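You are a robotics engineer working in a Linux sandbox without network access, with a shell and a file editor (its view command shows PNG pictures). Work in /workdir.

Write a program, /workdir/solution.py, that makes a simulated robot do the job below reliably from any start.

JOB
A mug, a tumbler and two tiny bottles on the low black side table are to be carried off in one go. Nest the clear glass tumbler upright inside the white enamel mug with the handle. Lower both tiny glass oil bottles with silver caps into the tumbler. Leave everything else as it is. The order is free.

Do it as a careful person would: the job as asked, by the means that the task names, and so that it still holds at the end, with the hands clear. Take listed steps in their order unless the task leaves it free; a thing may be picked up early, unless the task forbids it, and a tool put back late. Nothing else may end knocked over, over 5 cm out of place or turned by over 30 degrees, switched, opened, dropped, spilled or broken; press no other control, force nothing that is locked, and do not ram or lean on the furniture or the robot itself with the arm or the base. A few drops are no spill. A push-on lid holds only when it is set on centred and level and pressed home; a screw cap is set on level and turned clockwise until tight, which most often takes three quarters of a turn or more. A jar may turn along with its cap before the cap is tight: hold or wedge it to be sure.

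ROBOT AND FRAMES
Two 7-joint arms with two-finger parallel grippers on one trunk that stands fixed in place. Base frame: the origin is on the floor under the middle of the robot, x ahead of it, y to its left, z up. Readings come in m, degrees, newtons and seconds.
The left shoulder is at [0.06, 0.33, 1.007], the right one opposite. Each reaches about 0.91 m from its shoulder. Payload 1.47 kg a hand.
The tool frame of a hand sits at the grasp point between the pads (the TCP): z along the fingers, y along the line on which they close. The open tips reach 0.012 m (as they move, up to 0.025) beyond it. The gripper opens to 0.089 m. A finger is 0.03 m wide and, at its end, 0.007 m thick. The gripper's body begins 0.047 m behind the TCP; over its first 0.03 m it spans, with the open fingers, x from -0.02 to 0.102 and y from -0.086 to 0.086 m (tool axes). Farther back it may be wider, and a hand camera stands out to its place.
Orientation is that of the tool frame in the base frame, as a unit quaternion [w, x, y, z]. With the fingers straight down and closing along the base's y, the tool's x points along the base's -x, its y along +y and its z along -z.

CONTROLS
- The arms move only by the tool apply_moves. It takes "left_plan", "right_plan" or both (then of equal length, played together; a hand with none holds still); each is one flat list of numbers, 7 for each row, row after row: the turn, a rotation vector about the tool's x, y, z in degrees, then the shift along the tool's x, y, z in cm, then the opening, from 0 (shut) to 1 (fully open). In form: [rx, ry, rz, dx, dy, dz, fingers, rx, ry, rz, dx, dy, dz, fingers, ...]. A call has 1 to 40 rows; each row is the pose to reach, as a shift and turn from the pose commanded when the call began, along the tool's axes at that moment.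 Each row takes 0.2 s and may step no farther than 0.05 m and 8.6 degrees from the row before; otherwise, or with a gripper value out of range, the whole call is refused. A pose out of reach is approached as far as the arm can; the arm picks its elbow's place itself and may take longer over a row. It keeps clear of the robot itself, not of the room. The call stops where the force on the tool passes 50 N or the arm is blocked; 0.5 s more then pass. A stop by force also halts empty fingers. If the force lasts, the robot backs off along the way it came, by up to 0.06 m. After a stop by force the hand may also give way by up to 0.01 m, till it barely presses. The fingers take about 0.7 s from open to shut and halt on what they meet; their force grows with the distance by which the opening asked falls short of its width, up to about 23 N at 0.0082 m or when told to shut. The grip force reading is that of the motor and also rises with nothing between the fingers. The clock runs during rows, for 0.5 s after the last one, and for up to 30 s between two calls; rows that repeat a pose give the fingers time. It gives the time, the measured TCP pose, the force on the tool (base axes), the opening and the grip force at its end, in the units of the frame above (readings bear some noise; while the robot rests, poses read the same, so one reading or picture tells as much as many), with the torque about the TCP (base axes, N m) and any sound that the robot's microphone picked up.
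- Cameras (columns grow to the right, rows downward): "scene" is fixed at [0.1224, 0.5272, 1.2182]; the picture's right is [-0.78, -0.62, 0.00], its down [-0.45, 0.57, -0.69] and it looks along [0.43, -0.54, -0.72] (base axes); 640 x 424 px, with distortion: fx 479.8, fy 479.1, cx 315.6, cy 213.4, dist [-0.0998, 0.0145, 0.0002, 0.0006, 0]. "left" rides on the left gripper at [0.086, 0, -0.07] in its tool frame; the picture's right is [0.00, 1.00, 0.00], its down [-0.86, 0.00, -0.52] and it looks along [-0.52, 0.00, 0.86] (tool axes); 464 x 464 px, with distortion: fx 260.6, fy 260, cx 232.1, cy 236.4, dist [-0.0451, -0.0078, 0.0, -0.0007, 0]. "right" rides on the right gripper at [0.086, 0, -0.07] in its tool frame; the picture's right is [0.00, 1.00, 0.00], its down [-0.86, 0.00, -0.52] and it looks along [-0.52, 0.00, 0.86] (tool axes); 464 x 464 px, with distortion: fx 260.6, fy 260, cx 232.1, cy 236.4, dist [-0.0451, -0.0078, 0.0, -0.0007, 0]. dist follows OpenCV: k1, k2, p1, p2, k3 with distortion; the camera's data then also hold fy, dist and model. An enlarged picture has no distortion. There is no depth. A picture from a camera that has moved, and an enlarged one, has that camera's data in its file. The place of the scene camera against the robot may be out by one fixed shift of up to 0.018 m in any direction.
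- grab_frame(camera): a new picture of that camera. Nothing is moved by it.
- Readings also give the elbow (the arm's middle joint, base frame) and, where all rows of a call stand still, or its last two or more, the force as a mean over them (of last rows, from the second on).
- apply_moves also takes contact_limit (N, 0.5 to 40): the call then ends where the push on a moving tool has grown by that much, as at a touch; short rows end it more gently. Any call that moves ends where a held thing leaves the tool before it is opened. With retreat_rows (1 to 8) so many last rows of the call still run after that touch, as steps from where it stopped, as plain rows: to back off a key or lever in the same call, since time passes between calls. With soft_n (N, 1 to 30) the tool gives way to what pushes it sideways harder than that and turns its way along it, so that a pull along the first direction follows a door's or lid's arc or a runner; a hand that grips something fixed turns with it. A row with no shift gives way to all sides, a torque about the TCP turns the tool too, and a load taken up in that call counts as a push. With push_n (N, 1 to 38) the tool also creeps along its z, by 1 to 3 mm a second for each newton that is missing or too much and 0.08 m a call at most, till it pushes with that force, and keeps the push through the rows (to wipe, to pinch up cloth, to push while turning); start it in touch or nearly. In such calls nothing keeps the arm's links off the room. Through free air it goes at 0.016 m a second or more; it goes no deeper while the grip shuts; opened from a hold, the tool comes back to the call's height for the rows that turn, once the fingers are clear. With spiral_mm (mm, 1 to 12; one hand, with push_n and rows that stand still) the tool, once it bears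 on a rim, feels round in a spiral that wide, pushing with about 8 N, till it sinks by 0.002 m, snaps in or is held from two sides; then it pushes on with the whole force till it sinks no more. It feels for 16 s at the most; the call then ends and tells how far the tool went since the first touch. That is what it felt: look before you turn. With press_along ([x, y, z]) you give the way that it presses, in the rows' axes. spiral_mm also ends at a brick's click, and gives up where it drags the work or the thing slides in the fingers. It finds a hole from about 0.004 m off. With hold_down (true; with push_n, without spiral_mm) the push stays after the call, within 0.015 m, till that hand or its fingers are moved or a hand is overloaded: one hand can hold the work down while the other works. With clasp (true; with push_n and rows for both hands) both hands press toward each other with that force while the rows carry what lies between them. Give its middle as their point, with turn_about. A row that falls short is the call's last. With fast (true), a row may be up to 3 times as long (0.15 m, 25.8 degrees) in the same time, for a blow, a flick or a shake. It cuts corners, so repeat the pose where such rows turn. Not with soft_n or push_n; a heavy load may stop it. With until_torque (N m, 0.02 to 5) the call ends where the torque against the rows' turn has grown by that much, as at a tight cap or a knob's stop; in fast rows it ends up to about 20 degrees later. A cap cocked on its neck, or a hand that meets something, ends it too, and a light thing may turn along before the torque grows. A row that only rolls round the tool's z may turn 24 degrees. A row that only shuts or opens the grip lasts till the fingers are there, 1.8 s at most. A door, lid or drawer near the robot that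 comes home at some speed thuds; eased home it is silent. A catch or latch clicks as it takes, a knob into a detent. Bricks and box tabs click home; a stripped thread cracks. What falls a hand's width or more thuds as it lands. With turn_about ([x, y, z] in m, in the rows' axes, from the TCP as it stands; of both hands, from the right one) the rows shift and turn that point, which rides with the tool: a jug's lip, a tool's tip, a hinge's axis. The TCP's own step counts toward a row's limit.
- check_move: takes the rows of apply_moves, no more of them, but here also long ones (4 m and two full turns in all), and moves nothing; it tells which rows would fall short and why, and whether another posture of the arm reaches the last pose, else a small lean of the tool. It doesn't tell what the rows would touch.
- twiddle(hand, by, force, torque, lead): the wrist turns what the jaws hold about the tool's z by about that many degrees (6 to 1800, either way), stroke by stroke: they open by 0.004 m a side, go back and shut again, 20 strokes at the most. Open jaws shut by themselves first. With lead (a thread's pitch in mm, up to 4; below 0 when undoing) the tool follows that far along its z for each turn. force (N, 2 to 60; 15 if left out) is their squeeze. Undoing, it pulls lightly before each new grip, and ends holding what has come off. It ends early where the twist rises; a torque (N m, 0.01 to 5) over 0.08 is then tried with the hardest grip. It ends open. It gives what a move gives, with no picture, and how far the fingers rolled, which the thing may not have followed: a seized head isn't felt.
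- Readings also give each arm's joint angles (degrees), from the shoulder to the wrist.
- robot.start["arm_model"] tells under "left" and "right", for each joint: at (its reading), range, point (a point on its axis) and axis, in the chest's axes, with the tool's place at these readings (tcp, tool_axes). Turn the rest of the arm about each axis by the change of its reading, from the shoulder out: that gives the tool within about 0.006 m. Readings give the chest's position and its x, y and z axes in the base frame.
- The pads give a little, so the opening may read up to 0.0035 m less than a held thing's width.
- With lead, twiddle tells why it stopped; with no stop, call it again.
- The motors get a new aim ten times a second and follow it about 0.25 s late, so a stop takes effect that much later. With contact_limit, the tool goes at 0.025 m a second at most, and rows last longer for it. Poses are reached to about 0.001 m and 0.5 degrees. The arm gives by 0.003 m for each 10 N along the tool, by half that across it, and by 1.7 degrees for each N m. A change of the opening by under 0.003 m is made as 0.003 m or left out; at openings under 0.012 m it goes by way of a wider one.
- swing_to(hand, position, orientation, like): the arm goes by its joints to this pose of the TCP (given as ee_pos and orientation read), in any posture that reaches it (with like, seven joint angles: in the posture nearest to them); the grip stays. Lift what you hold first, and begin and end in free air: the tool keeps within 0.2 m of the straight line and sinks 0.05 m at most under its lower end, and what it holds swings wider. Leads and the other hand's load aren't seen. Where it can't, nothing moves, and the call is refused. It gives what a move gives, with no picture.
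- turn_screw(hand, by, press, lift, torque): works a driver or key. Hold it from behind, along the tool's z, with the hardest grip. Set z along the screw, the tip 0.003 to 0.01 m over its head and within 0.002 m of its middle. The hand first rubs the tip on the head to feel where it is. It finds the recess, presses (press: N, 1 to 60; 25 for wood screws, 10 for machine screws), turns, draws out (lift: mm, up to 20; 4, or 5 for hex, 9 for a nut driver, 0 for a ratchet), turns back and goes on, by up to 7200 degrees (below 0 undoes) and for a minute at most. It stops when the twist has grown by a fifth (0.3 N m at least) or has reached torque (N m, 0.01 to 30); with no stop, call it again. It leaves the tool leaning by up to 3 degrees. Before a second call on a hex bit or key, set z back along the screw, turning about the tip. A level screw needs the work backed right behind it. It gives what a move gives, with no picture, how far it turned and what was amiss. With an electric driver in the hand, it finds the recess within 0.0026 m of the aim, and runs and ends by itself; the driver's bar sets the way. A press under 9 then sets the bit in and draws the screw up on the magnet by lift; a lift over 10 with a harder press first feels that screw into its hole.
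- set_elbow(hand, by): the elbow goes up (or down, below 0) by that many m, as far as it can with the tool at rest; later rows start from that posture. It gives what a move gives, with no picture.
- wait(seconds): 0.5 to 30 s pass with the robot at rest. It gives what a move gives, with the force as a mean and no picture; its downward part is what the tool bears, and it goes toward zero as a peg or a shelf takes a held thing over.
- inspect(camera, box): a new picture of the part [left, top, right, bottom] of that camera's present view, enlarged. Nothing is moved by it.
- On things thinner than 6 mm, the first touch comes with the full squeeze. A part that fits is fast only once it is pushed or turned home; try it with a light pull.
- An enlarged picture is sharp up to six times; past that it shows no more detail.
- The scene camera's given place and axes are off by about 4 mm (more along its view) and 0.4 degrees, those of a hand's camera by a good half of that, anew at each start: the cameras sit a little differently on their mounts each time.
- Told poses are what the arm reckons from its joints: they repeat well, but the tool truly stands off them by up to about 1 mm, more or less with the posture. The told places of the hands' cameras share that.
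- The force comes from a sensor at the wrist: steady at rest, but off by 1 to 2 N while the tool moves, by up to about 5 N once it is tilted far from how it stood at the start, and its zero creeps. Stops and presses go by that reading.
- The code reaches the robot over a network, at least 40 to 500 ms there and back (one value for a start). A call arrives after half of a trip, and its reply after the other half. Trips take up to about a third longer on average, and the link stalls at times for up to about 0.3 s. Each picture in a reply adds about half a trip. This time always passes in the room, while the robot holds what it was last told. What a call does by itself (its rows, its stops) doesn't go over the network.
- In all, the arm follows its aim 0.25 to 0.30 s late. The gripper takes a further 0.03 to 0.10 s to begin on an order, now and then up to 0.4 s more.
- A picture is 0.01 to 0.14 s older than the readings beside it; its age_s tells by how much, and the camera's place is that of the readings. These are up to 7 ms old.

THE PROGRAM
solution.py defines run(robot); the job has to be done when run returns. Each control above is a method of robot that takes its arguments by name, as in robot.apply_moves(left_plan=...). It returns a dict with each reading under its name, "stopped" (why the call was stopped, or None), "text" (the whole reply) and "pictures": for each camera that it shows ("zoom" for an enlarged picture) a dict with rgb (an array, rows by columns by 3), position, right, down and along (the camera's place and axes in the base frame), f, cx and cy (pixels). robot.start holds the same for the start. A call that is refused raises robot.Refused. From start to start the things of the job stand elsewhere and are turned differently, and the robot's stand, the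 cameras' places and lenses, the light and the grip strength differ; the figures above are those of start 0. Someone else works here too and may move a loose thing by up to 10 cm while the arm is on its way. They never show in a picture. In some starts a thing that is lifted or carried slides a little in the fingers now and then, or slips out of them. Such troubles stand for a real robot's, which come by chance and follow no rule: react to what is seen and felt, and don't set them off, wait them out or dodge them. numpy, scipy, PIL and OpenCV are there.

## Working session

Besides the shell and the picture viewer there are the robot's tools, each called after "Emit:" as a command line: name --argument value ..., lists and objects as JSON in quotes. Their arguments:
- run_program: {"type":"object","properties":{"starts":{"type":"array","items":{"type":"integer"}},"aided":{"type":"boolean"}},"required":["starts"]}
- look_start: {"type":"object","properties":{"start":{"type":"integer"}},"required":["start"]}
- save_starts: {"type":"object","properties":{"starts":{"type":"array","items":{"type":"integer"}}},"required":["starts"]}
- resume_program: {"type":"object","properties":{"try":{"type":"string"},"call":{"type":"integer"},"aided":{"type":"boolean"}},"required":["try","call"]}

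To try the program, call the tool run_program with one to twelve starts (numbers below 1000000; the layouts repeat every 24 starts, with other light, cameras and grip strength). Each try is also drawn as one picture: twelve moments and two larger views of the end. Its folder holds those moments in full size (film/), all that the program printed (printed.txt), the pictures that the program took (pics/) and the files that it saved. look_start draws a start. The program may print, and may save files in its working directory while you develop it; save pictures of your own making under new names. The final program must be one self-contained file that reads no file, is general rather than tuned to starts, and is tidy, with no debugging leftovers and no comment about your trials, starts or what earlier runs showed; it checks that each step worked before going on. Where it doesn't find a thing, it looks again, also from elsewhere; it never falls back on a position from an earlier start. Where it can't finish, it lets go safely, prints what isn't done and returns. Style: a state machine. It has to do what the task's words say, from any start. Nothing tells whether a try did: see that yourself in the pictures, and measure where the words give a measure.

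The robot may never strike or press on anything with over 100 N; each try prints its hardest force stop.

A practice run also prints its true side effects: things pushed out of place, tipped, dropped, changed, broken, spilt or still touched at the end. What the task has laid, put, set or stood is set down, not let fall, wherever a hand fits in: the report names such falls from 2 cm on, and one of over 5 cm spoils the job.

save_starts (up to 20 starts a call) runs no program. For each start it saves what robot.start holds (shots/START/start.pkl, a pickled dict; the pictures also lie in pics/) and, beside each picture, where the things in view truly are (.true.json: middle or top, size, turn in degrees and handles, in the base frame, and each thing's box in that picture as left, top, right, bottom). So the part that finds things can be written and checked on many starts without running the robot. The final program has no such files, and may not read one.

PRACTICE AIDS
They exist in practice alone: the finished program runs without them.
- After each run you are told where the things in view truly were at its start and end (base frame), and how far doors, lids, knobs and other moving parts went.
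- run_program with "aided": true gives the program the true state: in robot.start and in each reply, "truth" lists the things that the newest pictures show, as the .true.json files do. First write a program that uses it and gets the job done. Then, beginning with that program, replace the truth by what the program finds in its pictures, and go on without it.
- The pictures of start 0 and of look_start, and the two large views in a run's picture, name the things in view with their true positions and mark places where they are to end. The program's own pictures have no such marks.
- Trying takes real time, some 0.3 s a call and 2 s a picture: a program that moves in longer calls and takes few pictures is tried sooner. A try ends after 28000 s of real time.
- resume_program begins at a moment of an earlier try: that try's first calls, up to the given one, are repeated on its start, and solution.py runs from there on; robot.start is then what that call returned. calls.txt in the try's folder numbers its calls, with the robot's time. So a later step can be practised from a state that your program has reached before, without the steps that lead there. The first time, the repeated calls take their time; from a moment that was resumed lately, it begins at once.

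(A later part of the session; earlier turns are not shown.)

Emit:
run_program --starts '[129,132,134,135,137,138]' --aided true

```text
start 129: the program ran to its end; ended at 364 s after 243 calls; force stops 0; side effects: none; picture: runs/020_start129/film.png
truly, at the start (base frame, m): tumbler middle [0.622, -0.015, 0.496], turned 139.0 degrees; enamel mug middle [0.491, 0.4, 0.49], turned 135.0 degrees; small oil bottle middle [0.718, -0.01, 0.461], turned -135.0 degrees; small oil bottle middle [0.7, 0.028, 0.47], turned -135.0 degrees; phone handset middle [0.729, 0.284, 0.586], turned -47.0 degrees; desk phone messages key middle [0.798, 0.249, 0.584], slid to -0.0 (shut 0.0, open 0.002); wire head massager middle [0.762, 0.066, 0.585], turned -135.0 degrees; desk phone one key middle [0.777, 0.23, 0.553], slid to -0.0 (shut 0.0, open 0.002); hand cream tube middle [0.578, 0.088, 0.553], turned -75.0 degrees; desk phone speaker key middle [0.818, 0.228, 0.584], slid to -0.0 (shut 0.0, open 0.002); desk phone four key middle [0.767, 0.221, 0.537], slid to -0.0 (shut 0.0, open 0.002); desk phone two key middle [0.794, 0.213, 0.553], slid to -0.0 (shut 0.0, open 0.002); desk phone seven key middle [0.757, 0.211, 0.522], slid to -0.0 (shut 0.0, open 0.002); desk phone five key middle [0.784, 0.203, 0.537], slid to -0.0 (shut 0.0, open 0.002); desk phone hold key middle [0.839, 0.206, 0.584], slid to -0.0 (shut 0.0, open 0.002); desk phone middle [0.792, 0.244, 0.556], turned -47.0 degrees
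truly, at the end (base frame, m): tumbler middle [0.501, 0.388, 0.518], turned -176.0 degrees; enamel mug middle [0.491, 0.399, 0.49], turned 133.0 degrees; small oil bottle middle [0.566, 0.014, 0.462], turned 150.0 degrees; small oil bottle middle [0.489, 0.401, 0.504], turned -83.0 degrees; floor lamp middle [0.311, 0.58, 0.904], turned -45.0 degrees; oil bottle cap middle [0.489, 0.401, 0.529], turned -83.0 degrees
truly, parts that move: desk phone messages key slides from 0 (shut) to 2 (open) mm: -0 at the start, -0 to -0 on the way, -0 at the end; desk phone one key slides from 0 (shut) to 2 (open) mm: -0 at the start, -0 to -0 on the way, -0 at the end; desk phone speaker key slides from 0 (shut) to 2 (open) mm: -0 at the start, -0 to -0 on the way, -0 at the end; desk phone four key slides from 0 (shut) to 2 (open) mm: -0 at the start, -0 to -0 on the way, -0 at the end; desk phone two key slides from 0 (shut) to 2 (open) mm: -0 at the start, -0 to -0 on the way, -0 at the end; desk phone seven key slides from 0 (shut) to 2 (open) mm: -0 at the start, -0 to -0 on the way, -0 at the end; desk phone five key slides from 0 (shut) to 2 (open) mm: -0 at the start, -0 to -0 on the way, -0 at the end; desk phone hold key slides from 0 (shut) to 2 (open) mm: -0 at the start, -0 to -0 on the way, -0 at the end
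grip: the tall bottle slipped out of the fingers (forced)
carry: the short bottle slipped out of the fingers (forced)
The tumbler is nested in the mug and both bottles are in the tumbler.

start 132: the program ran to its end; ended at 997 s after 505 calls; force stops 0; side effects: none; picture: runs/020_start132/film.png
truly, at the start (base frame, m): tumbler middle [0.495, 0.116, 0.496], turned -95.0 degrees; enamel mug middle [0.456, 0.293, 0.49], turned 135.0 degrees; small oil bottle middle [0.682, -0.117, 0.461], turned -135.0 degrees; small oil bottle middle [0.665, -0.078, 0.47], turned -135.0 degrees; mixer channel one fader middle [0.711, -0.241, 0.786], slid to 0.045 (shut 0.0, open 0.06); mixer channel one mute key middle [0.74, -0.212, 0.793], slid to -0.0 (shut 0.0, open 0.002); mixer channel one pan knob middle [0.759, -0.193, 0.81], turned to -0.0 degrees (shut -135.0, open 135.0); mixer channel two fader middle [0.731, -0.26, 0.786], slid to 0.045 (shut 0.0, open 0.06); mixer channel two mute key middle [0.759, -0.231, 0.793], slid to -0.0 (shut 0.0, open 0.002); wire head massager middle [0.726, -0.04, 0.585], turned -135.0 degrees; mixer channel one bass knob middle [0.782, -0.17, 0.82], turned to -0.0 degrees (shut -135.0, open 135.0); mixer channel two pan knob middle [0.778, -0.213, 0.81], turned to -0.0 degrees (shut -135.0, open 135.0); mixer channel three fader middle [0.72, -0.31, 0.773], slid to -0.0 (shut 0.0, open 0.06); mixer channel three mute key middle [0.779, -0.251, 0.793], slid to -0.0 (shut 0.0, open 0.002); mixer channel two bass knob middle [0.801, -0.189, 0.82], turned to -0.0 degrees (shut -135.0, open 135.0); mixer channel one mid knob middle [0.805, -0.147, 0.83], turned to -0.0 degrees (shut -135.0, open 135.0)
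truly, at the end (base frame, m): tumbler middle [0.465, 0.285, 0.518], turned -96.0 degrees; enamel mug middle [0.454, 0.295, 0.49], turned 136.0 degrees; small oil bottle middle [0.682, -0.117, 0.461], turned -135.0 degrees; small oil bottle middle [0.675, -0.071, 0.462], turned -55.0 degrees; floor lamp middle [0.276, 0.474, 0.904], turned -45.0 degrees
truly, parts that move: mixer channel one fader slides from 0 (shut) to 60 (open) mm: 45 at the start, 45 to 45 on the way, 45 at the end; mixer channel one mute key slides from 0 (shut) to 2 (open) mm: -0 at the start, -0 to -0 on the way, -0 at the end; mixer channel one pan knob turns from -135 (shut) to 135 (open) degrees: -0 at the start, -0 to -0 on the way, -0 at the end; mixer channel two fader slides from 0 (shut) to 60 (open) mm: 45 at the start, 45 to 45 on the way, 45 at the end; mixer channel two mute key slides from 0 (shut) to 2 (open) mm: -0 at the start, -0 to -0 on the way, -0 at the end; mixer channel one bass knob turns from -135 (shut) to 135 (open) degrees: -0 at the start, -0 to -0 on the way, -0 at the end; mixer channel two pan knob turns from -135 (shut) to 135 (open) degrees: -0 at the start, -0 to -0 on the way, -0 at the end; mixer channel three fader slides from 0 (shut) to 60 (open) mm: -0 at the start, -0 to -0 on the way, -0 at the end
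grip: the tall bottle slipped out of the fingers (forced)
choose: no hand can take the short bottle to where it belongs
choose: no hand can take the short bottle to where it belongs
choose: no hand can take the short bottle to where it belongs
choose: no hand can take the short bottle to where it belongs
choose: no hand can take the short bottle to where it belongs
choose: no hand can take the short bottle to where it belongs
choose: no hand can take the short bottle to where it belongs
choose: no hand can take the short bottle to where it belongs
choose: no hand can take the short bottle to where it belongs
choose: no hand can take the short bottle to where it belongs
choose: no hand can take the short bottle to where it belongs
choose: no hand can take the short bottle to where it belongs
choose: no hand can take the short bottle to where it belongs
Not done: lowering the tall bottle into the tumbler; lowering the short bottle into the tumbler

start 134: the program crashed; ended at 623 s after 352 calls; force stops 0; side effects: none; picture: runs/020_start134/film.png
truly, at the start (base frame, m): tumbler middle [0.566, 0.018, 0.496], turned 164.0 degrees; enamel mug middle [0.527, 0.223, 0.49], turned 135.0 degrees; small oil bottle middle [0.753, -0.187, 0.461], turned -135.0 degrees; small oil bottle middle [0.735, -0.148, 0.47], turned -135.0 degrees; mixer channel one fader middle [0.782, -0.311, 0.786], slid to 0.045 (shut 0.0, open 0.06); mixer channel two fader middle [0.801, -0.331, 0.786], slid to 0.045 (shut 0.0, open 0.06); mixer channel three fader middle [0.791, -0.38, 0.773], slid to -0.0 (shut 0.0, open 0.06); mixer channel one pan knob middle [0.829, -0.264, 0.81], turned to -0.0 degrees (shut -135.0, open 135.0); mixer channel two pan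 knob middle [0.849, -0.283, 0.81], turned to -0.0 degrees (shut -135.0, open 135.0); mixer channel four fader middle [0.81, -0.4, 0.773], slid to -0.0 (shut 0.0, open 0.06); mixer channel one bass knob middle [0.853, -0.24, 0.82], turned to -0.0 degrees (shut -135.0, open 135.0); mixer channel three pan knob middle [0.868, -0.303, 0.81], turned to -0.0 degrees (shut -135.0, open 135.0); mixer channel two bass knob middle [0.872, -0.26, 0.82], turned to -0.0 degrees (shut -135.0, open 135.0); mixer channel five fader middle [0.829, -0.419, 0.773], slid to -0.0 (shut 0.0, open 0.06); mixer channel one mid knob middle [0.876, -0.217, 0.83], turned to -0.0 degrees (shut -135.0, open 135.0); mixer channel three bass knob middle [0.892, -0.279, 0.82], turned to -0.0 degrees (shut -135.0, open 135.0)
truly, at the end (base frame, m): tumbler middle [0.537, 0.211, 0.518], turned 164.0 degrees; enamel mug middle [0.526, 0.221, 0.49], turned 138.0 degrees; small oil bottle middle [0.398, 0.176, 0.462], turned -26.0 degrees; small oil bottle middle [0.528, 0.033, 0.462], turned -39.0 degrees; wire head massager middle [0.816, -0.1, 0.585], turned -133.0 degrees; mixer channel one treble knob middle [0.899, -0.194, 0.841], turned to -0.0 degrees (shut -135.0, open 135.0); mixer channel one pan knob middle [0.829, -0.264, 0.81], turned to -0.0 degrees (shut -135.0, open 135.0); mixer channel one fader middle [0.782, -0.311, 0.786], slid to 0.045 (shut 0.0, open 0.06); mixer channel two fader middle [0.801, -0.331, 0.786], slid to 0.045 (shut 0.0, open 0.06); desk phone hold key middle [0.874, 0.029, 0.584], slid to -0.0 (shut 0.0, open 0.002); desk phone speaker key middle [0.854, 0.051, 0.584], slid to -0.0 (shut 0.0, open 0.002); desk phone three key middle [0.846, 0.018, 0.553],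 slid to -0.0 (shut 0.0, open 0.002); desk phone two key middle [0.829, 0.036, 0.553], slid to -0.0 (shut 0.0, open 0.002); desk phone messages key middle [0.833, 0.073, 0.584], slid to -0.0 (shut 0.0, open 0.002); desk phone six key middle [0.835, 0.009, 0.537], slid to -0.0 (shut 0.0, open 0.002); desk phone five key middle [0.819, 0.026, 0.537], slid to -0.0 (shut 0.0, open 0.002)
truly, parts that move: mixer channel one fader slides from 0 (shut) to 60 (open) mm: 45 at the start, 45 to 45 on the way, 45 at the end; mixer channel two fader slides from 0 (shut) to 60 (open) mm: 45 at the start, 45 to 45 on the way, 45 at the end; mixer channel three fader slides from 0 (shut) to 60 (open) mm: -0 at the start, -0 to -0 on the way, -0 at the end; mixer channel one pan knob turns from -135 (shut) to 135 (open) degrees: -0 at the start, -0 to -0 on the way, -0 at the end; mixer channel two pan knob turns from -135 (shut) to 135 (open) degrees: -0 at the start, -0 to -0 on the way, -0 at the end; mixer channel four fader slides from 0 (shut) to 60 (open) mm: -0 at the start, -0 to -0 on the way, -0 at the end; mixer channel one bass knob turns from -135 (shut) to 135 (open) degrees: -0 at the start, -0 to -0 on the way, -0 at the end; mixer channel three pan knob turns from -135 (shut) to 135 (open) degrees: -0 at the start, -0 to -0 on the way, -0 at the end
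grip: the tall bottle slipped out of the fingers (forced)
choose: no hand can take the short bottle to where it belongs
grip: the short bottle slipped out of the fingers (forced)
Traceback (most recent call last):
  File "solution.py", line 1568, in run
    Job(robot).run()
    ~~~~~~~~~~~~~~^^
  File "solution.py", line 1608, in g
    r = f(self, *a, **k)
  File "solution.py", line 1146, in run
    state = state()
  File "solution.py", line 1608, in g
    r = f(self, *a, **k)
  File "solution.py", line 1608, in g
    r = f(self, *a, **k)
  File "solution.py", line 1191, in choose
    options.append(self.plan(self.lowering(bottle)))
                             ~~~~~~~~~~~~~^^^^^^^^
  File "solution.py", line 1427, in lowering
    (self.tumbler, self.mug) + (other,) * second, -6e-4 * np.maximum(astray(yaws) - 75, 0))
                                                                     ~~~~~~^^^^^^
  File "solution.py", line 1418, in astray
    return second * np.abs((yaw - bearing(side * (self.tumbler.foot - other.foot)) + 180) % 360 - 180)
                                                  ~~~~~~~~~~~~~~~~~~^~~~~~~~~~~~
TypeError: unsupported operand type(s) for -: 'float' and 'NoneType'

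start 135: the program ran to its end; ended at 952 s after 616 calls; force stops 0; side effects: none; picture: runs/020_start135/film.png
truly, at the start (base frame, m): tumbler middle [0.262, 0.181, 0.496], turned -139.0 degrees; enamel mug middle [0.35, 0.4, 0.49], turned 135.0 degrees; small oil bottle middle [0.576, -0.011, 0.461], turned -135.0 degrees; small oil bottle middle [0.559, 0.028, 0.47], turned -135.0 degrees; wire head massager middle [0.62, 0.066, 0.585], turned -135.0 degrees; mixer channel one mute key middle [0.634, -0.106, 0.793], slid to -0.0 (shut 0.0, open 0.002); mixer channel one fader middle [0.605, -0.134, 0.786], slid to 0.045 (shut 0.0, open 0.06); mixer channel one pan knob middle [0.653, -0.087, 0.81], turned to -0.0 degrees (shut -135.0, open 135.0); mixer channel one bass knob middle [0.676, -0.064, 0.82], turned to -0.0 degrees (shut -135.0, open 135.0); hand cream tube middle [0.437, 0.088, 0.553], turned -75.0 degrees; mixer channel two mute key middle [0.653, -0.125, 0.793], slid to -0.0 (shut 0.0, open 0.002); mixer channel two fader middle [0.625, -0.154, 0.786], slid to 0.045 (shut 0.0, open 0.06); mixer channel one mid knob middle [0.699, -0.04, 0.83], turned to -0.0 degrees (shut -135.0, open 135.0); floor lamp middle [0.17, 0.58, 0.904], turned -45.0 degrees; mixer channel two pan knob middle [0.672, -0.106, 0.81], turned to -0.0 degrees (shut -135.0, open 135.0); mixer channel two bass knob middle [0.695, -0.083, 0.82], turned to -0.0 degrees (shut -135.0, open 135.0)
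truly, at the end (base frame, m): tumbler middle [0.36, 0.39, 0.518], turned -147.0 degrees; enamel mug middle [0.349, 0.4, 0.49], turned 136.0 degrees; small oil bottle middle [0.581, -0.011, 0.461], turned -133.0 degrees; small oil bottle middle [0.57, 0.032, 0.462], turned -55.0 degrees; floor lamp middle [0.17, 0.58, 0.904], turned -45.0 degrees; wall calendar middle [0.628, 0.481, 1.22], its own corners [[0.431, 0.68, 0.777], [0.827, 0.284, 0.777], [0.826, 0.283, 1.662], [0.43, 0.679, 1.662]], 3% lying open; phone handset middle [0.587, 0.284, 0.586], turned -47.0 degrees
truly, parts that move: mixer channel one mute key slides from 0 (shut) to 2 (open) mm: -0 at the start, -0 to -0 on the way, -0 at the end; mixer channel one fader slides from 0 (shut) to 60 (open) mm: 45 at the start, 45 to 45 on the way, 45 at the end; mixer channel one pan knob turns from -135 (shut) to 135 (open) degrees: -0 at the start, -0 to -0 on the way, -0 at the end; mixer channel one bass knob turns from -135 (shut) to 135 (open) degrees: -0 at the start, -0 to -0 on the way, -0 at the end; mixer channel two mute key slides from 0 (shut) to 2 (open) mm: -0 at the start, -0 to -0 on the way, -0 at the end; mixer channel two fader slides from 0 (shut) to 60 (open) mm: 45 at the start, 45 to 45 on the way, 45 at the end; mixer channel one mid knob turns from -135 (shut) to 135 (open) degrees: -0 at the start, -0 to -0 on the way, -0 at the end; mixer channel two pan knob turns from -135 (shut) to 135 (open) degrees: -0 at the start, -0 to -0 on the way, -0 at the end
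grip: the tall bottle slipped out of the fingers (forced)
choose: no hand can take the short bottle to where it belongs
grip: the fingers did not close on the tall bottle as they should
choose: no hand can take the short bottle to where it belongs
choose: no hand can take the short bottle to where it belongs
choose: no hand can take the short bottle to where it belongs
choose: no hand can take the short bottle to where it belongs
choose: no hand can take the short bottle to where it belongs
choose: no hand can take the short bottle to where it belongs
choose: no hand can take the short bottle to where it belongs
grip: the fingers did not close on the tall bottle as they should
choose: no hand can take the short bottle to where it belongs
choose: no hand can take the short bottle to where it belongs
choose: no hand can take the short bottle to where it belongs
Not done: lowering the tall bottle into the tumbler; lowering the short bottle into the tumbler

start 137: the program ran to its end; ended at 978 s after 610 calls; force stops 0; side effects: none; picture: runs/020_start137/film.png
truly, at the start (base frame, m): tumbler middle [0.428, 0.3, 0.496], turned -32.0 degrees; enamel mug middle [0.385, 0.506, 0.49], turned 135.0 degrees; small oil bottle middle [0.612, 0.096, 0.461], turned -135.0 degrees; small oil bottle middle [0.594, 0.134, 0.47], turned -135.0 degrees; mixer channel one fader middle [0.641, -0.028, 0.786], slid to 0.045 (shut 0.0, open 0.06); mixer channel one mute key middle [0.669, 0.001, 0.793], slid to -0.0 (shut 0.0, open 0.002); floor lamp middle [0.205, 0.686, 0.904], turned -45.0 degrees; mixer channel one pan knob middle [0.688, 0.019, 0.81], turned to -0.0 degrees (shut -135.0, open 135.0); mixer channel two fader middle [0.66, -0.048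, 0.786], slid to 0.045 (shut 0.0, open 0.06); mixer channel two mute key middle [0.689, -0.019, 0.793], slid to -0.0 (shut 0.0, open 0.002); mixer channel one bass knob middle [0.711, 0.042, 0.82], turned to -0.0 degrees (shut -135.0, open 135.0); mixer channel two pan knob middle [0.707, 0.0, 0.81], turned to -0.0 degrees (shut -135.0, open 135.0); mixer channel three fader middle [0.649, -0.098, 0.773], slid to -0.0 (shut 0.0, open 0.06); mixer channel three mute key middle [0.708, -0.038, 0.793], slid to -0.0 (shut 0.0, open 0.002); mixer channel one mid knob middle [0.734, 0.066, 0.83], turned to -0.0 degrees (shut -135.0, open 135.0); mixer channel two bass knob middle [0.731, 0.023, 0.82], turned to -0.0 degrees (shut -135.0, open 135.0)
truly, at the end (base frame, m): tumbler middle [0.391, 0.496, 0.518], turned -19.0 degrees; enamel mug middle [0.381, 0.506, 0.49], turned 135.0 degrees; small oil bottle middle [0.641, 0.132, 0.462], turned 108.0 degrees; small oil bottle middle [0.595, 0.296, 0.462], turned 160.0 degrees; floor lamp middle [0.205, 0.686, 0.904], turned -45.0 degrees; phone handset middle [0.623, 0.39, 0.586], turned -47.0 degrees; hand cream tube middle [0.472, 0.194, 0.553], turned -75.0 degrees
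truly, parts that move: mixer channel one fader slides from 0 (shut) to 60 (open) mm: 45 at the start, 45 to 45 on the way, 45 at the end; mixer channel one mute key slides from 0 (shut) to 2 (open) mm: -0 at the start, -0 to -0 on the way, -0 at the end; mixer channel one pan knob turns from -135 (shut) to 135 (open) degrees: -0 at the start, -0 to -0 on the way, -0 at the end; mixer channel two fader slides from 0 (shut) to 60 (open) mm: 45 at the start, 45 to 45 on the way, 45 at the end; mixer channel two mute key slides from 0 (shut) to 2 (open) mm: -0 at the start, -0 to -0 on the way, -0 at the end; mixer channel one bass knob turns from -135 (shut) to 135 (open) degrees: -0 at the start, -0 to -0 on the way, -0 at the end; mixer channel two pan knob turns from -135 (shut) to 135 (open) degrees: -0 at the start, -0 to -0 on the way, -0 at the end; mixer channel three fader slides from 0 (shut) to 60 (open) mm: -0 at the start, -0 to -0 on the way, -0 at the end
carry: the tall bottle slipped out of the fingers (forced)
grip: the short bottle slipped out of the fingers (forced)
choose: no hand can take the tall bottle to where it belongs
choose: no hand can take the tall bottle to where it belongs
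choose: no hand can take the tall bottle to where it belongs
choose: no hand can take the tall bottle to where it belongs
choose: no hand can take the tall bottle to where it belongs
choose: no hand can take the tall bottle to where it belongs
choose: no hand can take the tall bottle to where it belongs
choose: no hand can take the tall bottle to where it belongs
choose: no hand can take the tall bottle to where it belongs
choose: no hand can take the tall bottle to where it belongs
choose: no hand can take the tall bottle to where it belongs
choose: no hand can take the tall bottle to where it belongs
Not done: lowering the tall bottle into the tumbler; lowering the short bottle into the tumbler

start 138: the program ran to its end; ended at 581 s after 351 calls; force stops 0; side effects: none; picture: runs/020_start138/film.png
truly, at the start (base frame, m): tumbler middle [0.323, 0.11, 0.496], turned 44.0 degrees; enamel mug middle [0.385, 0.364, 0.49], turned 135.0 degrees; small oil bottle middle [0.612, -0.046, 0.461], turned -135.0 degrees; small oil bottle middle [0.594, -0.007, 0.47], turned -135.0 degrees; mixer channel one fader middle [0.641, -0.17, 0.786], slid to 0.045 (shut 0.0, open 0.06); mixer channel one mute key middle [0.669, -0.141, 0.793], slid to -0.0 (shut 0.0, open 0.002); mixer channel two fader middle [0.66, -0.189, 0.786], slid to 0.045 (shut 0.0, open 0.06); wire head massager middle [0.655, 0.031, 0.585], turned -135.0 degrees; hand cream tube middle [0.472, 0.052, 0.553], turned -75.0 degrees; oil bottle cap middle [0.594, -0.007, 0.495], turned -135.0 degrees; memory stick middle [0.334, 0.234, 0.454], turned -25.0 degrees; cable marker middle [0.318, 0.213, 0.452], turned -115.0 degrees; oil bottle cap middle [0.612, -0.046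, 0.475], turned -135.0 degrees; floor lamp middle [0.205, 0.545, 0.904], turned -45.0 degrees; phone handset middle [0.622, 0.249, 0.586], turned -47.0 degrees; hand cream cap middle [0.472, 0.052, 0.462], turned -75.0 degrees
truly, at the end (base frame, m): tumbler middle [0.395, 0.353, 0.518], turned 81.0 degrees; enamel mug middle [0.384, 0.364, 0.49], turned 133.0 degrees; small oil bottle middle [0.412, 0.346, 0.495], turned -70.0 degrees; small oil bottle middle [0.387, 0.346, 0.496], turned -158.0 degrees; floor lamp middle [0.205, 0.545, 0.904], turned -45.0 degrees; wall calendar middle [0.663, 0.446, 1.22], its own corners [[0.466, 0.645, 0.777], [0.862, 0.249, 0.777], [0.861, 0.248, 1.662], [0.465, 0.643, 1.662]], 3% lying open; oil bottle cap middle [0.412, 0.347, 0.509], turned -70.0 degrees; phone handset middle [0.623, 0.249, 0.586], turned -47.0 degrees
truly, parts that move: mixer channel one fader slides from 0 (shut) to 60 (open) mm: 45 at the start, 45 to 45 on the way, 45 at the end; mixer channel one mute key slides from 0 (shut) to 2 (open) mm: -0 at the start, -0 to -0 on the way, -0 at the end; mixer channel two fader slides from 0 (shut) to 60 (open) mm: 45 at the start, 45 to 45 on the way, 45 at the end; desk phone three key slides from 0 (shut) to 2 (open) mm: -0 at the start, -0 to -0 on the way, -0 at the end; desk phone six key slides from 0 (shut) to 2 (open) mm: -0 at the start, -0 to -0 on the way, -0 at the end; desk phone nine key slides from 0 (shut) to 2 (open) mm: -0 at the start, -0 to -0 on the way, -0 at the end; desk phone hold key slides from 0 (shut) to 2 (open) mm: -0 at the start, -0 to -0 on the way, -0 at the end; mixer channel one pan knob turns from -135 (shut) to 135 (open) degrees: -0 at the start, -0 to -0 on the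 way, -0 at the end
carry: the tall bottle slipped out of the fingers (forced)
carry: the short bottle slipped out of the fingers (forced)
The tumbler is nested in the mug and both bottles are in the tumbler.
```

```bash
cd /workdir; ls; ls runs | tail -20; wc -l src/*; cat src/a_head* src/b_arm* src/c_room*
```

```text
dev
pics
runs
shots
solution.py
src
src_018
start0
018_start128
018_start129
018_start132
018_start134
018_start135
018_start137
018_start138
018_start140
019_start120
019_start121
019_start126
019_start128
019_start135
019_start137
020_start129
020_start132
020_start134
020_start135
020_start137
020_start138
  104 src/a_head.py
  118 src/b_arm.py
  143 src/c_room.py
  143 src/e_view.py
   48 src/f_table.py
   92 src/g_cues.py
  122 src/h_hand.py
  166 src/i_plan.py
  149 src/j_sight.py
  483 src/k_job.py
 1568 total
"""Nest the glass tumbler in the enamel mug and lower both tiny oil bottles into the tumbler.

The program is a state machine (class Job). It finds the table and the things on it in its
pictures, calibrates the hand cameras on the fingers, and plans each motion against a model
of the arms and the room. A bottle that cannot be taken from above and brought to the tumbler
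by one hand is first stood on a free spot of the table. Lengths are in metres.
"""
import itertools
from dataclasses import dataclass

import cv2
import numpy as np
from scipy import ndimage
from scipy.sparse import coo_matrix
from scipy.sparse.csgraph import dijkstra
from scipy.spatial.transform import Rotation

UP = np.array([0.0, 0.0, 1.0])
FULL_OPEN = 0.0889
MOST_STRETCH = 0.645    # from shoulder to wrist, a little short of the straight arm
LEAST_GAP = 0.002       # to other things, on slow straight moves
SWING_GAP = 0.02        # to other things, while an arm swings by its joints
LOOK_BACK = 0.05        # how far behind a grasp the hand takes its last look
SPINS = 105             # degrees by which a carried thing may be turned, either way

TABLE_TOP = 0.45
TABLE_SIZE = (0.55, 0.50)


class Trouble(Exception):
    """A step did not work out; the state machine decides what follows."""


# ---------------------------------------------------------------- geometry

def unit(v):
    v = np.asarray(v, float)
    return v / np.linalg.norm(v, axis=-1, keepdims=True)


def heading(degrees):
    a = np.radians(degrees)
    return np.stack([np.cos(a), np.sin(a), np.zeros_like(a)], -1)


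def bearing(v):
    return float(np.degrees(np.arctan2(v[1], v[0])))


def at_height(p, z):
    return np.array([p[0], p[1], z], float)


def flat_distance(a, b):
    return np.linalg.norm(np.asarray(a)[..., :2] - np.asarray(b)[..., :2], axis=-1)


def turn(axis, degrees):
    return Rotation.from_rotvec(unit(axis) * np.radians(degrees)).as_matrix()


def angle_between(a, b):
    return np.degrees(Rotation.from_matrix(a.T @ b).magnitude())


def tool_axes(yaw, tilt=0.0):
    """Fingers down with the camera on the side `yaw`, then pointed toward that side by `tilt`."""
    x = heading(yaw)
    axes = np.stack([x, np.cross(-UP, x), -UP], 1)
    return axes @ turn([0, 1, 0], tilt)


@dataclass
class Pose:
    p: np.ndarray
    R: np.ndarray

    def shifted(self, by):
        return Pose(self.p + by, self.R)

    def backed(self, by):
        """Drawn back along the fingers."""
        return Pose(self.p - by * self.R[:, 2], self.R)

    def to_base(self, local):
        return self.p + np.asarray(local) @ self.R.T

    def to_local(self, points):
        return (np.asarray(points) - self.p) @ self.R

    def carrying(self, local):
        """The pose of something that rides on this frame."""
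        return Pose(self.to_base(local.p), self.R @ local.R)


def poses_between(a, b, step, step_degrees):
    """Evenly spaced poses on the straight way from a to b, without a itself."""
    spin = Rotation.from_matrix(a.R.T @ b.R).as_rotvec()
    n = int(max(1, np.ceil(np.linalg.norm(b.p - a.p) / step),
                np.ceil(np.degrees(np.linalg.norm(spin)) / step_degrees)))
    return [Pose(a.p + (b.p - a.p) * k / n, a.R @ Rotation.from_rotvec(spin * k / n).as_matrix())
            for k in range(1, n + 1)]


# ---------------------------------------------------------------- the arms' shape and motion

# Edges (from, to) of an open finger's outline as its camera sees it; y counts from the pad's face.
FINGER_EDGES = np.array([[(0.0124, 0.0109, -0.0213), (0.0124, 0.0109, -0.0083)],
                         [(0.0124, 0.0062, 0.0137), (0.0124, 0.0025, 0.0137)],
                         [(0.0092, 0.0, 0.0104), (-0.0108, 0.0, 0.0104)],
                         [(-0.0140, 0.0, 0.0064), (-0.0140, 0.0, -0.0216)]])


def tip_reach(opening):
    """How far the finger tips stand beyond the TCP at this opening."""
    return np.sqrt(0.055 ** 2 - (opening / 2 - 0.009) ** 2) - 0.030


def hand_spheres(opening):
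    """Spheres (x, y, z, radius in the tool frame) that cover the gripper and its camera."""
    tip, half = tip_reach(opening), opening / 2
    swing = np.arcsin((half - 0.009) / 0.055) + np.radians(33)
    spheres = []
    for side in (-1, 1):
        for x in (-0.0105, 0.0, 0.0105):
            spheres += [(x, side * (half + 0.003 + back / 20), tip - back, 0.004 + back / 25)
                        for back in (0.004, 0.013, 0.023, 0.033)]
        spheres += [(x, side * (half + 0.011), tip - 0.046, 0.010) for x in (-0.008, 0.008)]
        spheres += [(0, side * (half + 0.026), tip - 0.061, 0.012),
                    (0, side * (0.035 + 0.044 * np.sin(swing)), -0.091 + 0.044 * np.cos(swing), 0.012)]
        spheres += [(0, side * 0.030, -0.068, 0.027), (0, side * 0.022, -0.100, 0.035),
                    (0, side * 0.012, -0.132, 0.040)]
    spheres += [(0, 0, -0.068, 0.027), (-0.040, 0, -0.105, 0.028), (0, -0.044, -0.165, 0.015),
                (0.088, 0, -0.076, 0.022), (0.066, 0, -0.094, 0.012), (0.048, 0, -0.108, 0.012),
                (0, 0, -0.170, 0.041), (0, 0, -0.205, 0.045), (0, 0, -0.245, 0.052)]
    return np.array(spheres)


class Arm:
    """Kinematics of one arm for batches of joint angles (radians), in the base frame."""

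    def __init__(self, model, chest):
        self.zero = np.radians(model["at"])
        self.low, self.high = np.radians(model["range"]).T
        self.points = chest.to_base(model["point"])
        self.axes = unit(np.array(model["axis"]) @ chest.R.T)
        self.tcp = chest.to_base(model["tcp"])
        self.tool = Rotation.from_matrix(chest.R @ np.array(model["tool_axes"]).T).as_matrix()
        self.cross = [np.cross(np.eye(3), axis) for axis in self.axes]
        self.shoulder = self.points[1]
        upper, elbow, wrist = self.points[2:5]
        fore = self.axes[4] * ((elbow - wrist) @ self.axes[4])
        links = [(1, self.shoulder + (upper - self.shoulder) * k, 0.080) for k in (0.0, 0.3, 0.6)]
        links += [(3, elbow + self.axes[3] * k, 0.085) for k in (-0.035, 0.035)]
        links += [(3, wrist + fore * k, 0.062) for k in (0.9, 0.7, 0.55)]
        links += [(4, wrist + fore * k, 0.070) for k in (0.38, 0.2)]
        links += [(4, wrist + self.axes[5] * k, 0.056) for k in (-0.035, 0.0, 0.035)]
        self.link_index = [link[0] for link in links]
        self.link_centres = np.array([link[1] for link in links])
        self.link_radii = np.array([link[2] for link in links])

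    def frames(self, q):
        """Rotation and shift of each link against the arm's reference posture."""
        R = np.broadcast_to(np.eye(3), (len(q), 3, 3))
        t = np.zeros((len(q), 3))
        out = []
        for j, K in enumerate(self.cross):
            a = (q[:, j] - self.zero[j])[:, None, None]
            joint = np.eye(3) + np.sin(a) * K + (1 - np.cos(a)) * (K @ K)
            turned = R @ joint
            t = t + R @ self.points[j] - turned @ self.points[j]
            R = turned
            out.append((R, t))
        return out

    def forward(self, q):
        R, t = self.frames(q)[-1]
        return R @ self.tcp + t, R @ self.tool

    def pose(self, q):
        p, R = self.forward(q[None])
        return Pose(p[0], R[0])

    def solve(self, p, R, q, held=None):
        """Joint angles near q for the tool poses p, R, and whether each pose is reached.
        The joint `held` keeps its angle."""
        q, margin = np.array(q, float), np.radians(4)
        reached, todo = np.zeros(len(q), bool), np.arange(len(q))
        for _ in range(24):
            frames = self.frames(q[todo])
            tcp = frames[-1][0] @ self.tcp + frames[-1][1]
            spin = Rotation.from_matrix(R[todo] @ (frames[-1][0] @ self.tool).transpose(0, 2, 1)).as_rotvec()
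            error = np.concatenate([p[todo] - tcp, 0.25 * spin], 1)
            size = np.linalg.norm(error, axis=1)
            axes = np.stack([F @ self.axes[j] * (j != held) for j, (F, _) in enumerate(frames)], 1)
            points = np.stack([F @ self.points[j] + t for j, (F, t) in enumerate(frames)], 1)
            J = np.concatenate([np.cross(axes, tcp[:, None] - points), 0.25 * axes], 2)
            damping = (1e-5 + 0.02 * size)[:, None, None] * np.eye(6)
            step = (J @ np.linalg.solve(J.transpose(0, 2, 1) @ J + damping, error[..., None]))[..., 0]
            step /= np.maximum(1, np.abs(step).max(1, keepdims=True) / 0.4)
            q[todo] = np.clip(q[todo] + step, self.low + margin, self.high - margin)
            reached[todo] = size < 5e-4
            todo = todo[size >= 5e-4]
            if not len(todo):
                break
        return q, reached & (self.stretch(q) < MOST_STRETCH)

    def stretch(self, q):
        """Distance from the shoulder to the wrist; it is largest with a straight elbow."""
        R, t = self.frames(q)[4]
        return np.linalg.norm(R @ self.points[4] + t - self.shoulder, axis=1)

    def spheres(self, q, on_tool):
        """Centres (n, m, 3) and radii (m) of the links' spheres followed by those on the tool."""
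        frames = self.frames(q)
        links = [frames[j][0] @ c + frames[j][1] for j, c in zip(self.link_index, self.link_centres)]
        R, t = frames[-1]
        tool = (self.tcp + on_tool[:, :3] @ self.tool.T) @ R.transpose(0, 2, 1) + t[:, None]
        return (np.concatenate([np.stack(links, 1), tool], 1),
                np.concatenate([self.link_radii, on_tool[:, 3]]))


# ---------------------------------------------------------------- the things and the room

NESTED_FOOT = 0.021     # the nested tumbler's foot over the table
WEDGE = 0.022           # it may bind in the mug up to this far over that seat
NESTED_FEET = NESTED_FOOT + np.linspace(0, WEDGE, 12)
GLASS_FLOOR = 0.011     # the tumbler's inner floor over its foot


@dataclass(eq=False)
class Thing:
    """A loose thing. `cover` lists upright cylinders (radius, height) that enclose it, `mark` is
    the level circle (radius, height) by which it is seen, and `foot` is where it was last seen."""
    name: str
    cover: tuple
    mark: tuple
    foot = None
    axis = UP       # from its bottom to its top

    @property
    def lying(self):
        return self.axis[2] < 0.5

    @property
    def height(self):
        return max(height for _, height in self.cover)

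    @property
    def top(self):
        """The middle of the mark."""
        return self.foot + self.mark[1] * UP

    def within(self, vessel, slack):
        """Whether the foot is inside the vessel, no farther than `slack` from its axis."""
        return (self.foot is not None and vessel.foot is not None
                and flat_distance(self.foot, vessel.foot) < slack and self.foot[2] < vessel.top[2] - 0.03)

    def spheres(self, tool):
        """Spheres in the tool's frame that stand for the thing while it is held."""
        radius = self.cover[0][0]
        size = min(radius, 0.0125)
        round_it = heading(np.arange(0, 360, 45.0)) * (radius - size) if radius > size else np.zeros((1, 3))
        levels = np.linspace(size, self.height - size, 3)
        centres = (self.foot + round_it[:, None] + levels[:, None] * UP).reshape(-1, 3)
        return np.column_stack([tool.to_local(centres), np.full(len(centres), size)])


class Bottle(Thing):
    """A bottle that has slipped may lie on its side; its foot is then the point under its middle."""
    radius = 0.012

    def __init__(self, name, length, neck, body_grip, cap_grip):
        self.name, self.length = name, length
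        self.neck = neck                # the height at which the cap begins
        self.body_grip = body_grip      # the height at which slanted fingers take its body
        self.cap_grip = cap_grip        # the height of the finger tips when they take its cap from above

    @property
    def cover(self):
        if self.lying:
            return ((self.length / 2 + 0.003, 2 * self.radius),)
        return (self.radius, self.neck), (0.008, self.length)

    @property
    def mark(self):
        return (self.length / 2, self.radius) if self.lying else (0.0065, self.length)


def the_things():
    """The things of the job, then the two tall ones that stand in the way."""
    return (Thing("mug", ((0.046, 0.081), (0.078, 0.066)), (0.0435, 0.079)),
            Thing("tumbler", ((0.041, 0.092),), (0.0387, 0.092)),
            Bottle("tall bottle", 0.050, 0.040, 0.030, 0.039),
            Bottle("short bottle", 0.028, 0.022, 0.020, 0.022),
            Thing("tube", ((0.026, 0.06), (0.030, 0.11), (0.033, 0.145), (0.036, 0.183)), (0.023, 0.03)),
            Thing("massager", ((0.048, 0.11), (0.035, 0.135), (0.018, 0.16), (0.012, 0.275)), (0.009, 0.258)))


# Boxes (low corner, high corner) that the arms keep out of, in the table's frame.
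FURNITURE = np.array([
    [0.0, 0.0, 0.0, *TABLE_SIZE, TABLE_TOP - 0.012],   # the table, less the room that fingers need
    [0.562, -0.062, 0.0, 1.2, 0.5, 0.737],             # the rack to its right
    [0.588, -0.040, 0.0, 1.2, 0.5, 0.785],             # the mixer on the rack, in three steps
    [0.588, 0.058, 0.0, 1.2, 0.5, 0.835],
    [0.588, 0.178, 0.0, 1.2, 0.5, 0.925],
    [0.27, 0.275, 0.0, 0.51, 0.5, 0.56],               # the telephone, in two steps
    [0.27, 0.335, 0.0, 0.51, 0.5, 0.69],
    [0.09, 0.335, 0.0, 0.28, 0.5, 0.52],               # the case beside it
    [-0.206, 0.238, 0.0, -0.166, 0.278, 2.0],          # the pole of the floor lamp
    [-2.0, 0.495, 0.0, 2.0, 1.0, 3.0],                 # the wall
])
# The same for the robot's own platform and the feet of its arms, in the base frame.
TRUNK = np.array([[-0.16, -0.48, 0.0, 0.16, 0.48, 0.74],
                  [-0.005, 0.265, 0.0, 0.125, 0.395, 0.88],
                  [-0.005, -0.395, 0.0, 0.125, -0.265, 0.88]])


def outside(*excess):
    """The signed distance to a shape from how far a point exceeds it along each of its axes."""
    return np.sqrt(sum(np.maximum(e, 0) ** 2 for e in excess)) + np.minimum(np.maximum.reduce(excess), 0)


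def from_boxes(points, boxes):
    x, y, z = np.moveaxis(points, -1, 0).astype(np.float32, order="C")
    nearest = np.inf
    for box in boxes.tolist():
        excess = [np.maximum(box[k] - c, c - box[k + 3]) for k, c in enumerate((x, y, z))]
        nearest = np.minimum(nearest, outside(*excess))
    return nearest


class Room:
    """Distances to the furniture, which goes with the table, and to the loose things."""

    def __init__(self, table, things):
        self.table, self.things = table, things

    def distance(self, points, ignore=()):
        """A large thing that has not been seen may stand anywhere on the table."""
        unseen = [[0, 0, 0, *TABLE_SIZE, TABLE_TOP + thing.height] for thing in self.things
                  if thing.foot is None and not isinstance(thing, Bottle)]
        nearest = np.minimum(from_boxes(self.table.to_local(points), np.vstack([FURNITURE, *unseen])),
                             from_boxes(points, TRUNK))
        for thing in self.things:
            if thing.foot is not None and thing not in ignore:
                across = flat_distance(points, thing.foot)
                for radius, height in thing.cover:
                    nearest = np.minimum(nearest, outside(across - radius, points[..., 2] - thing.foot[2] - height))
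        return nearest

    def space(self, points, things):
        """How far places on the table are from the fixed things on and beside it and from these loose ones."""
        loose = [flat_distance(points, thing.foot) - thing.cover[0][0] for thing in things if thing.foot is not None]
        return np.minimum.reduce([from_boxes(self.table.to_local(points), FURNITURE[1:]), *loose])

    def from_edge(self, points):
        """How far points lie inside the outline of the table."""
        local = self.table.to_local(points)[..., :2]
        return np.minimum(local, TABLE_SIZE - local).min(-1)

    def on_table(self, x, y):
        return self.table.to_base([x, y, TABLE_TOP])
```

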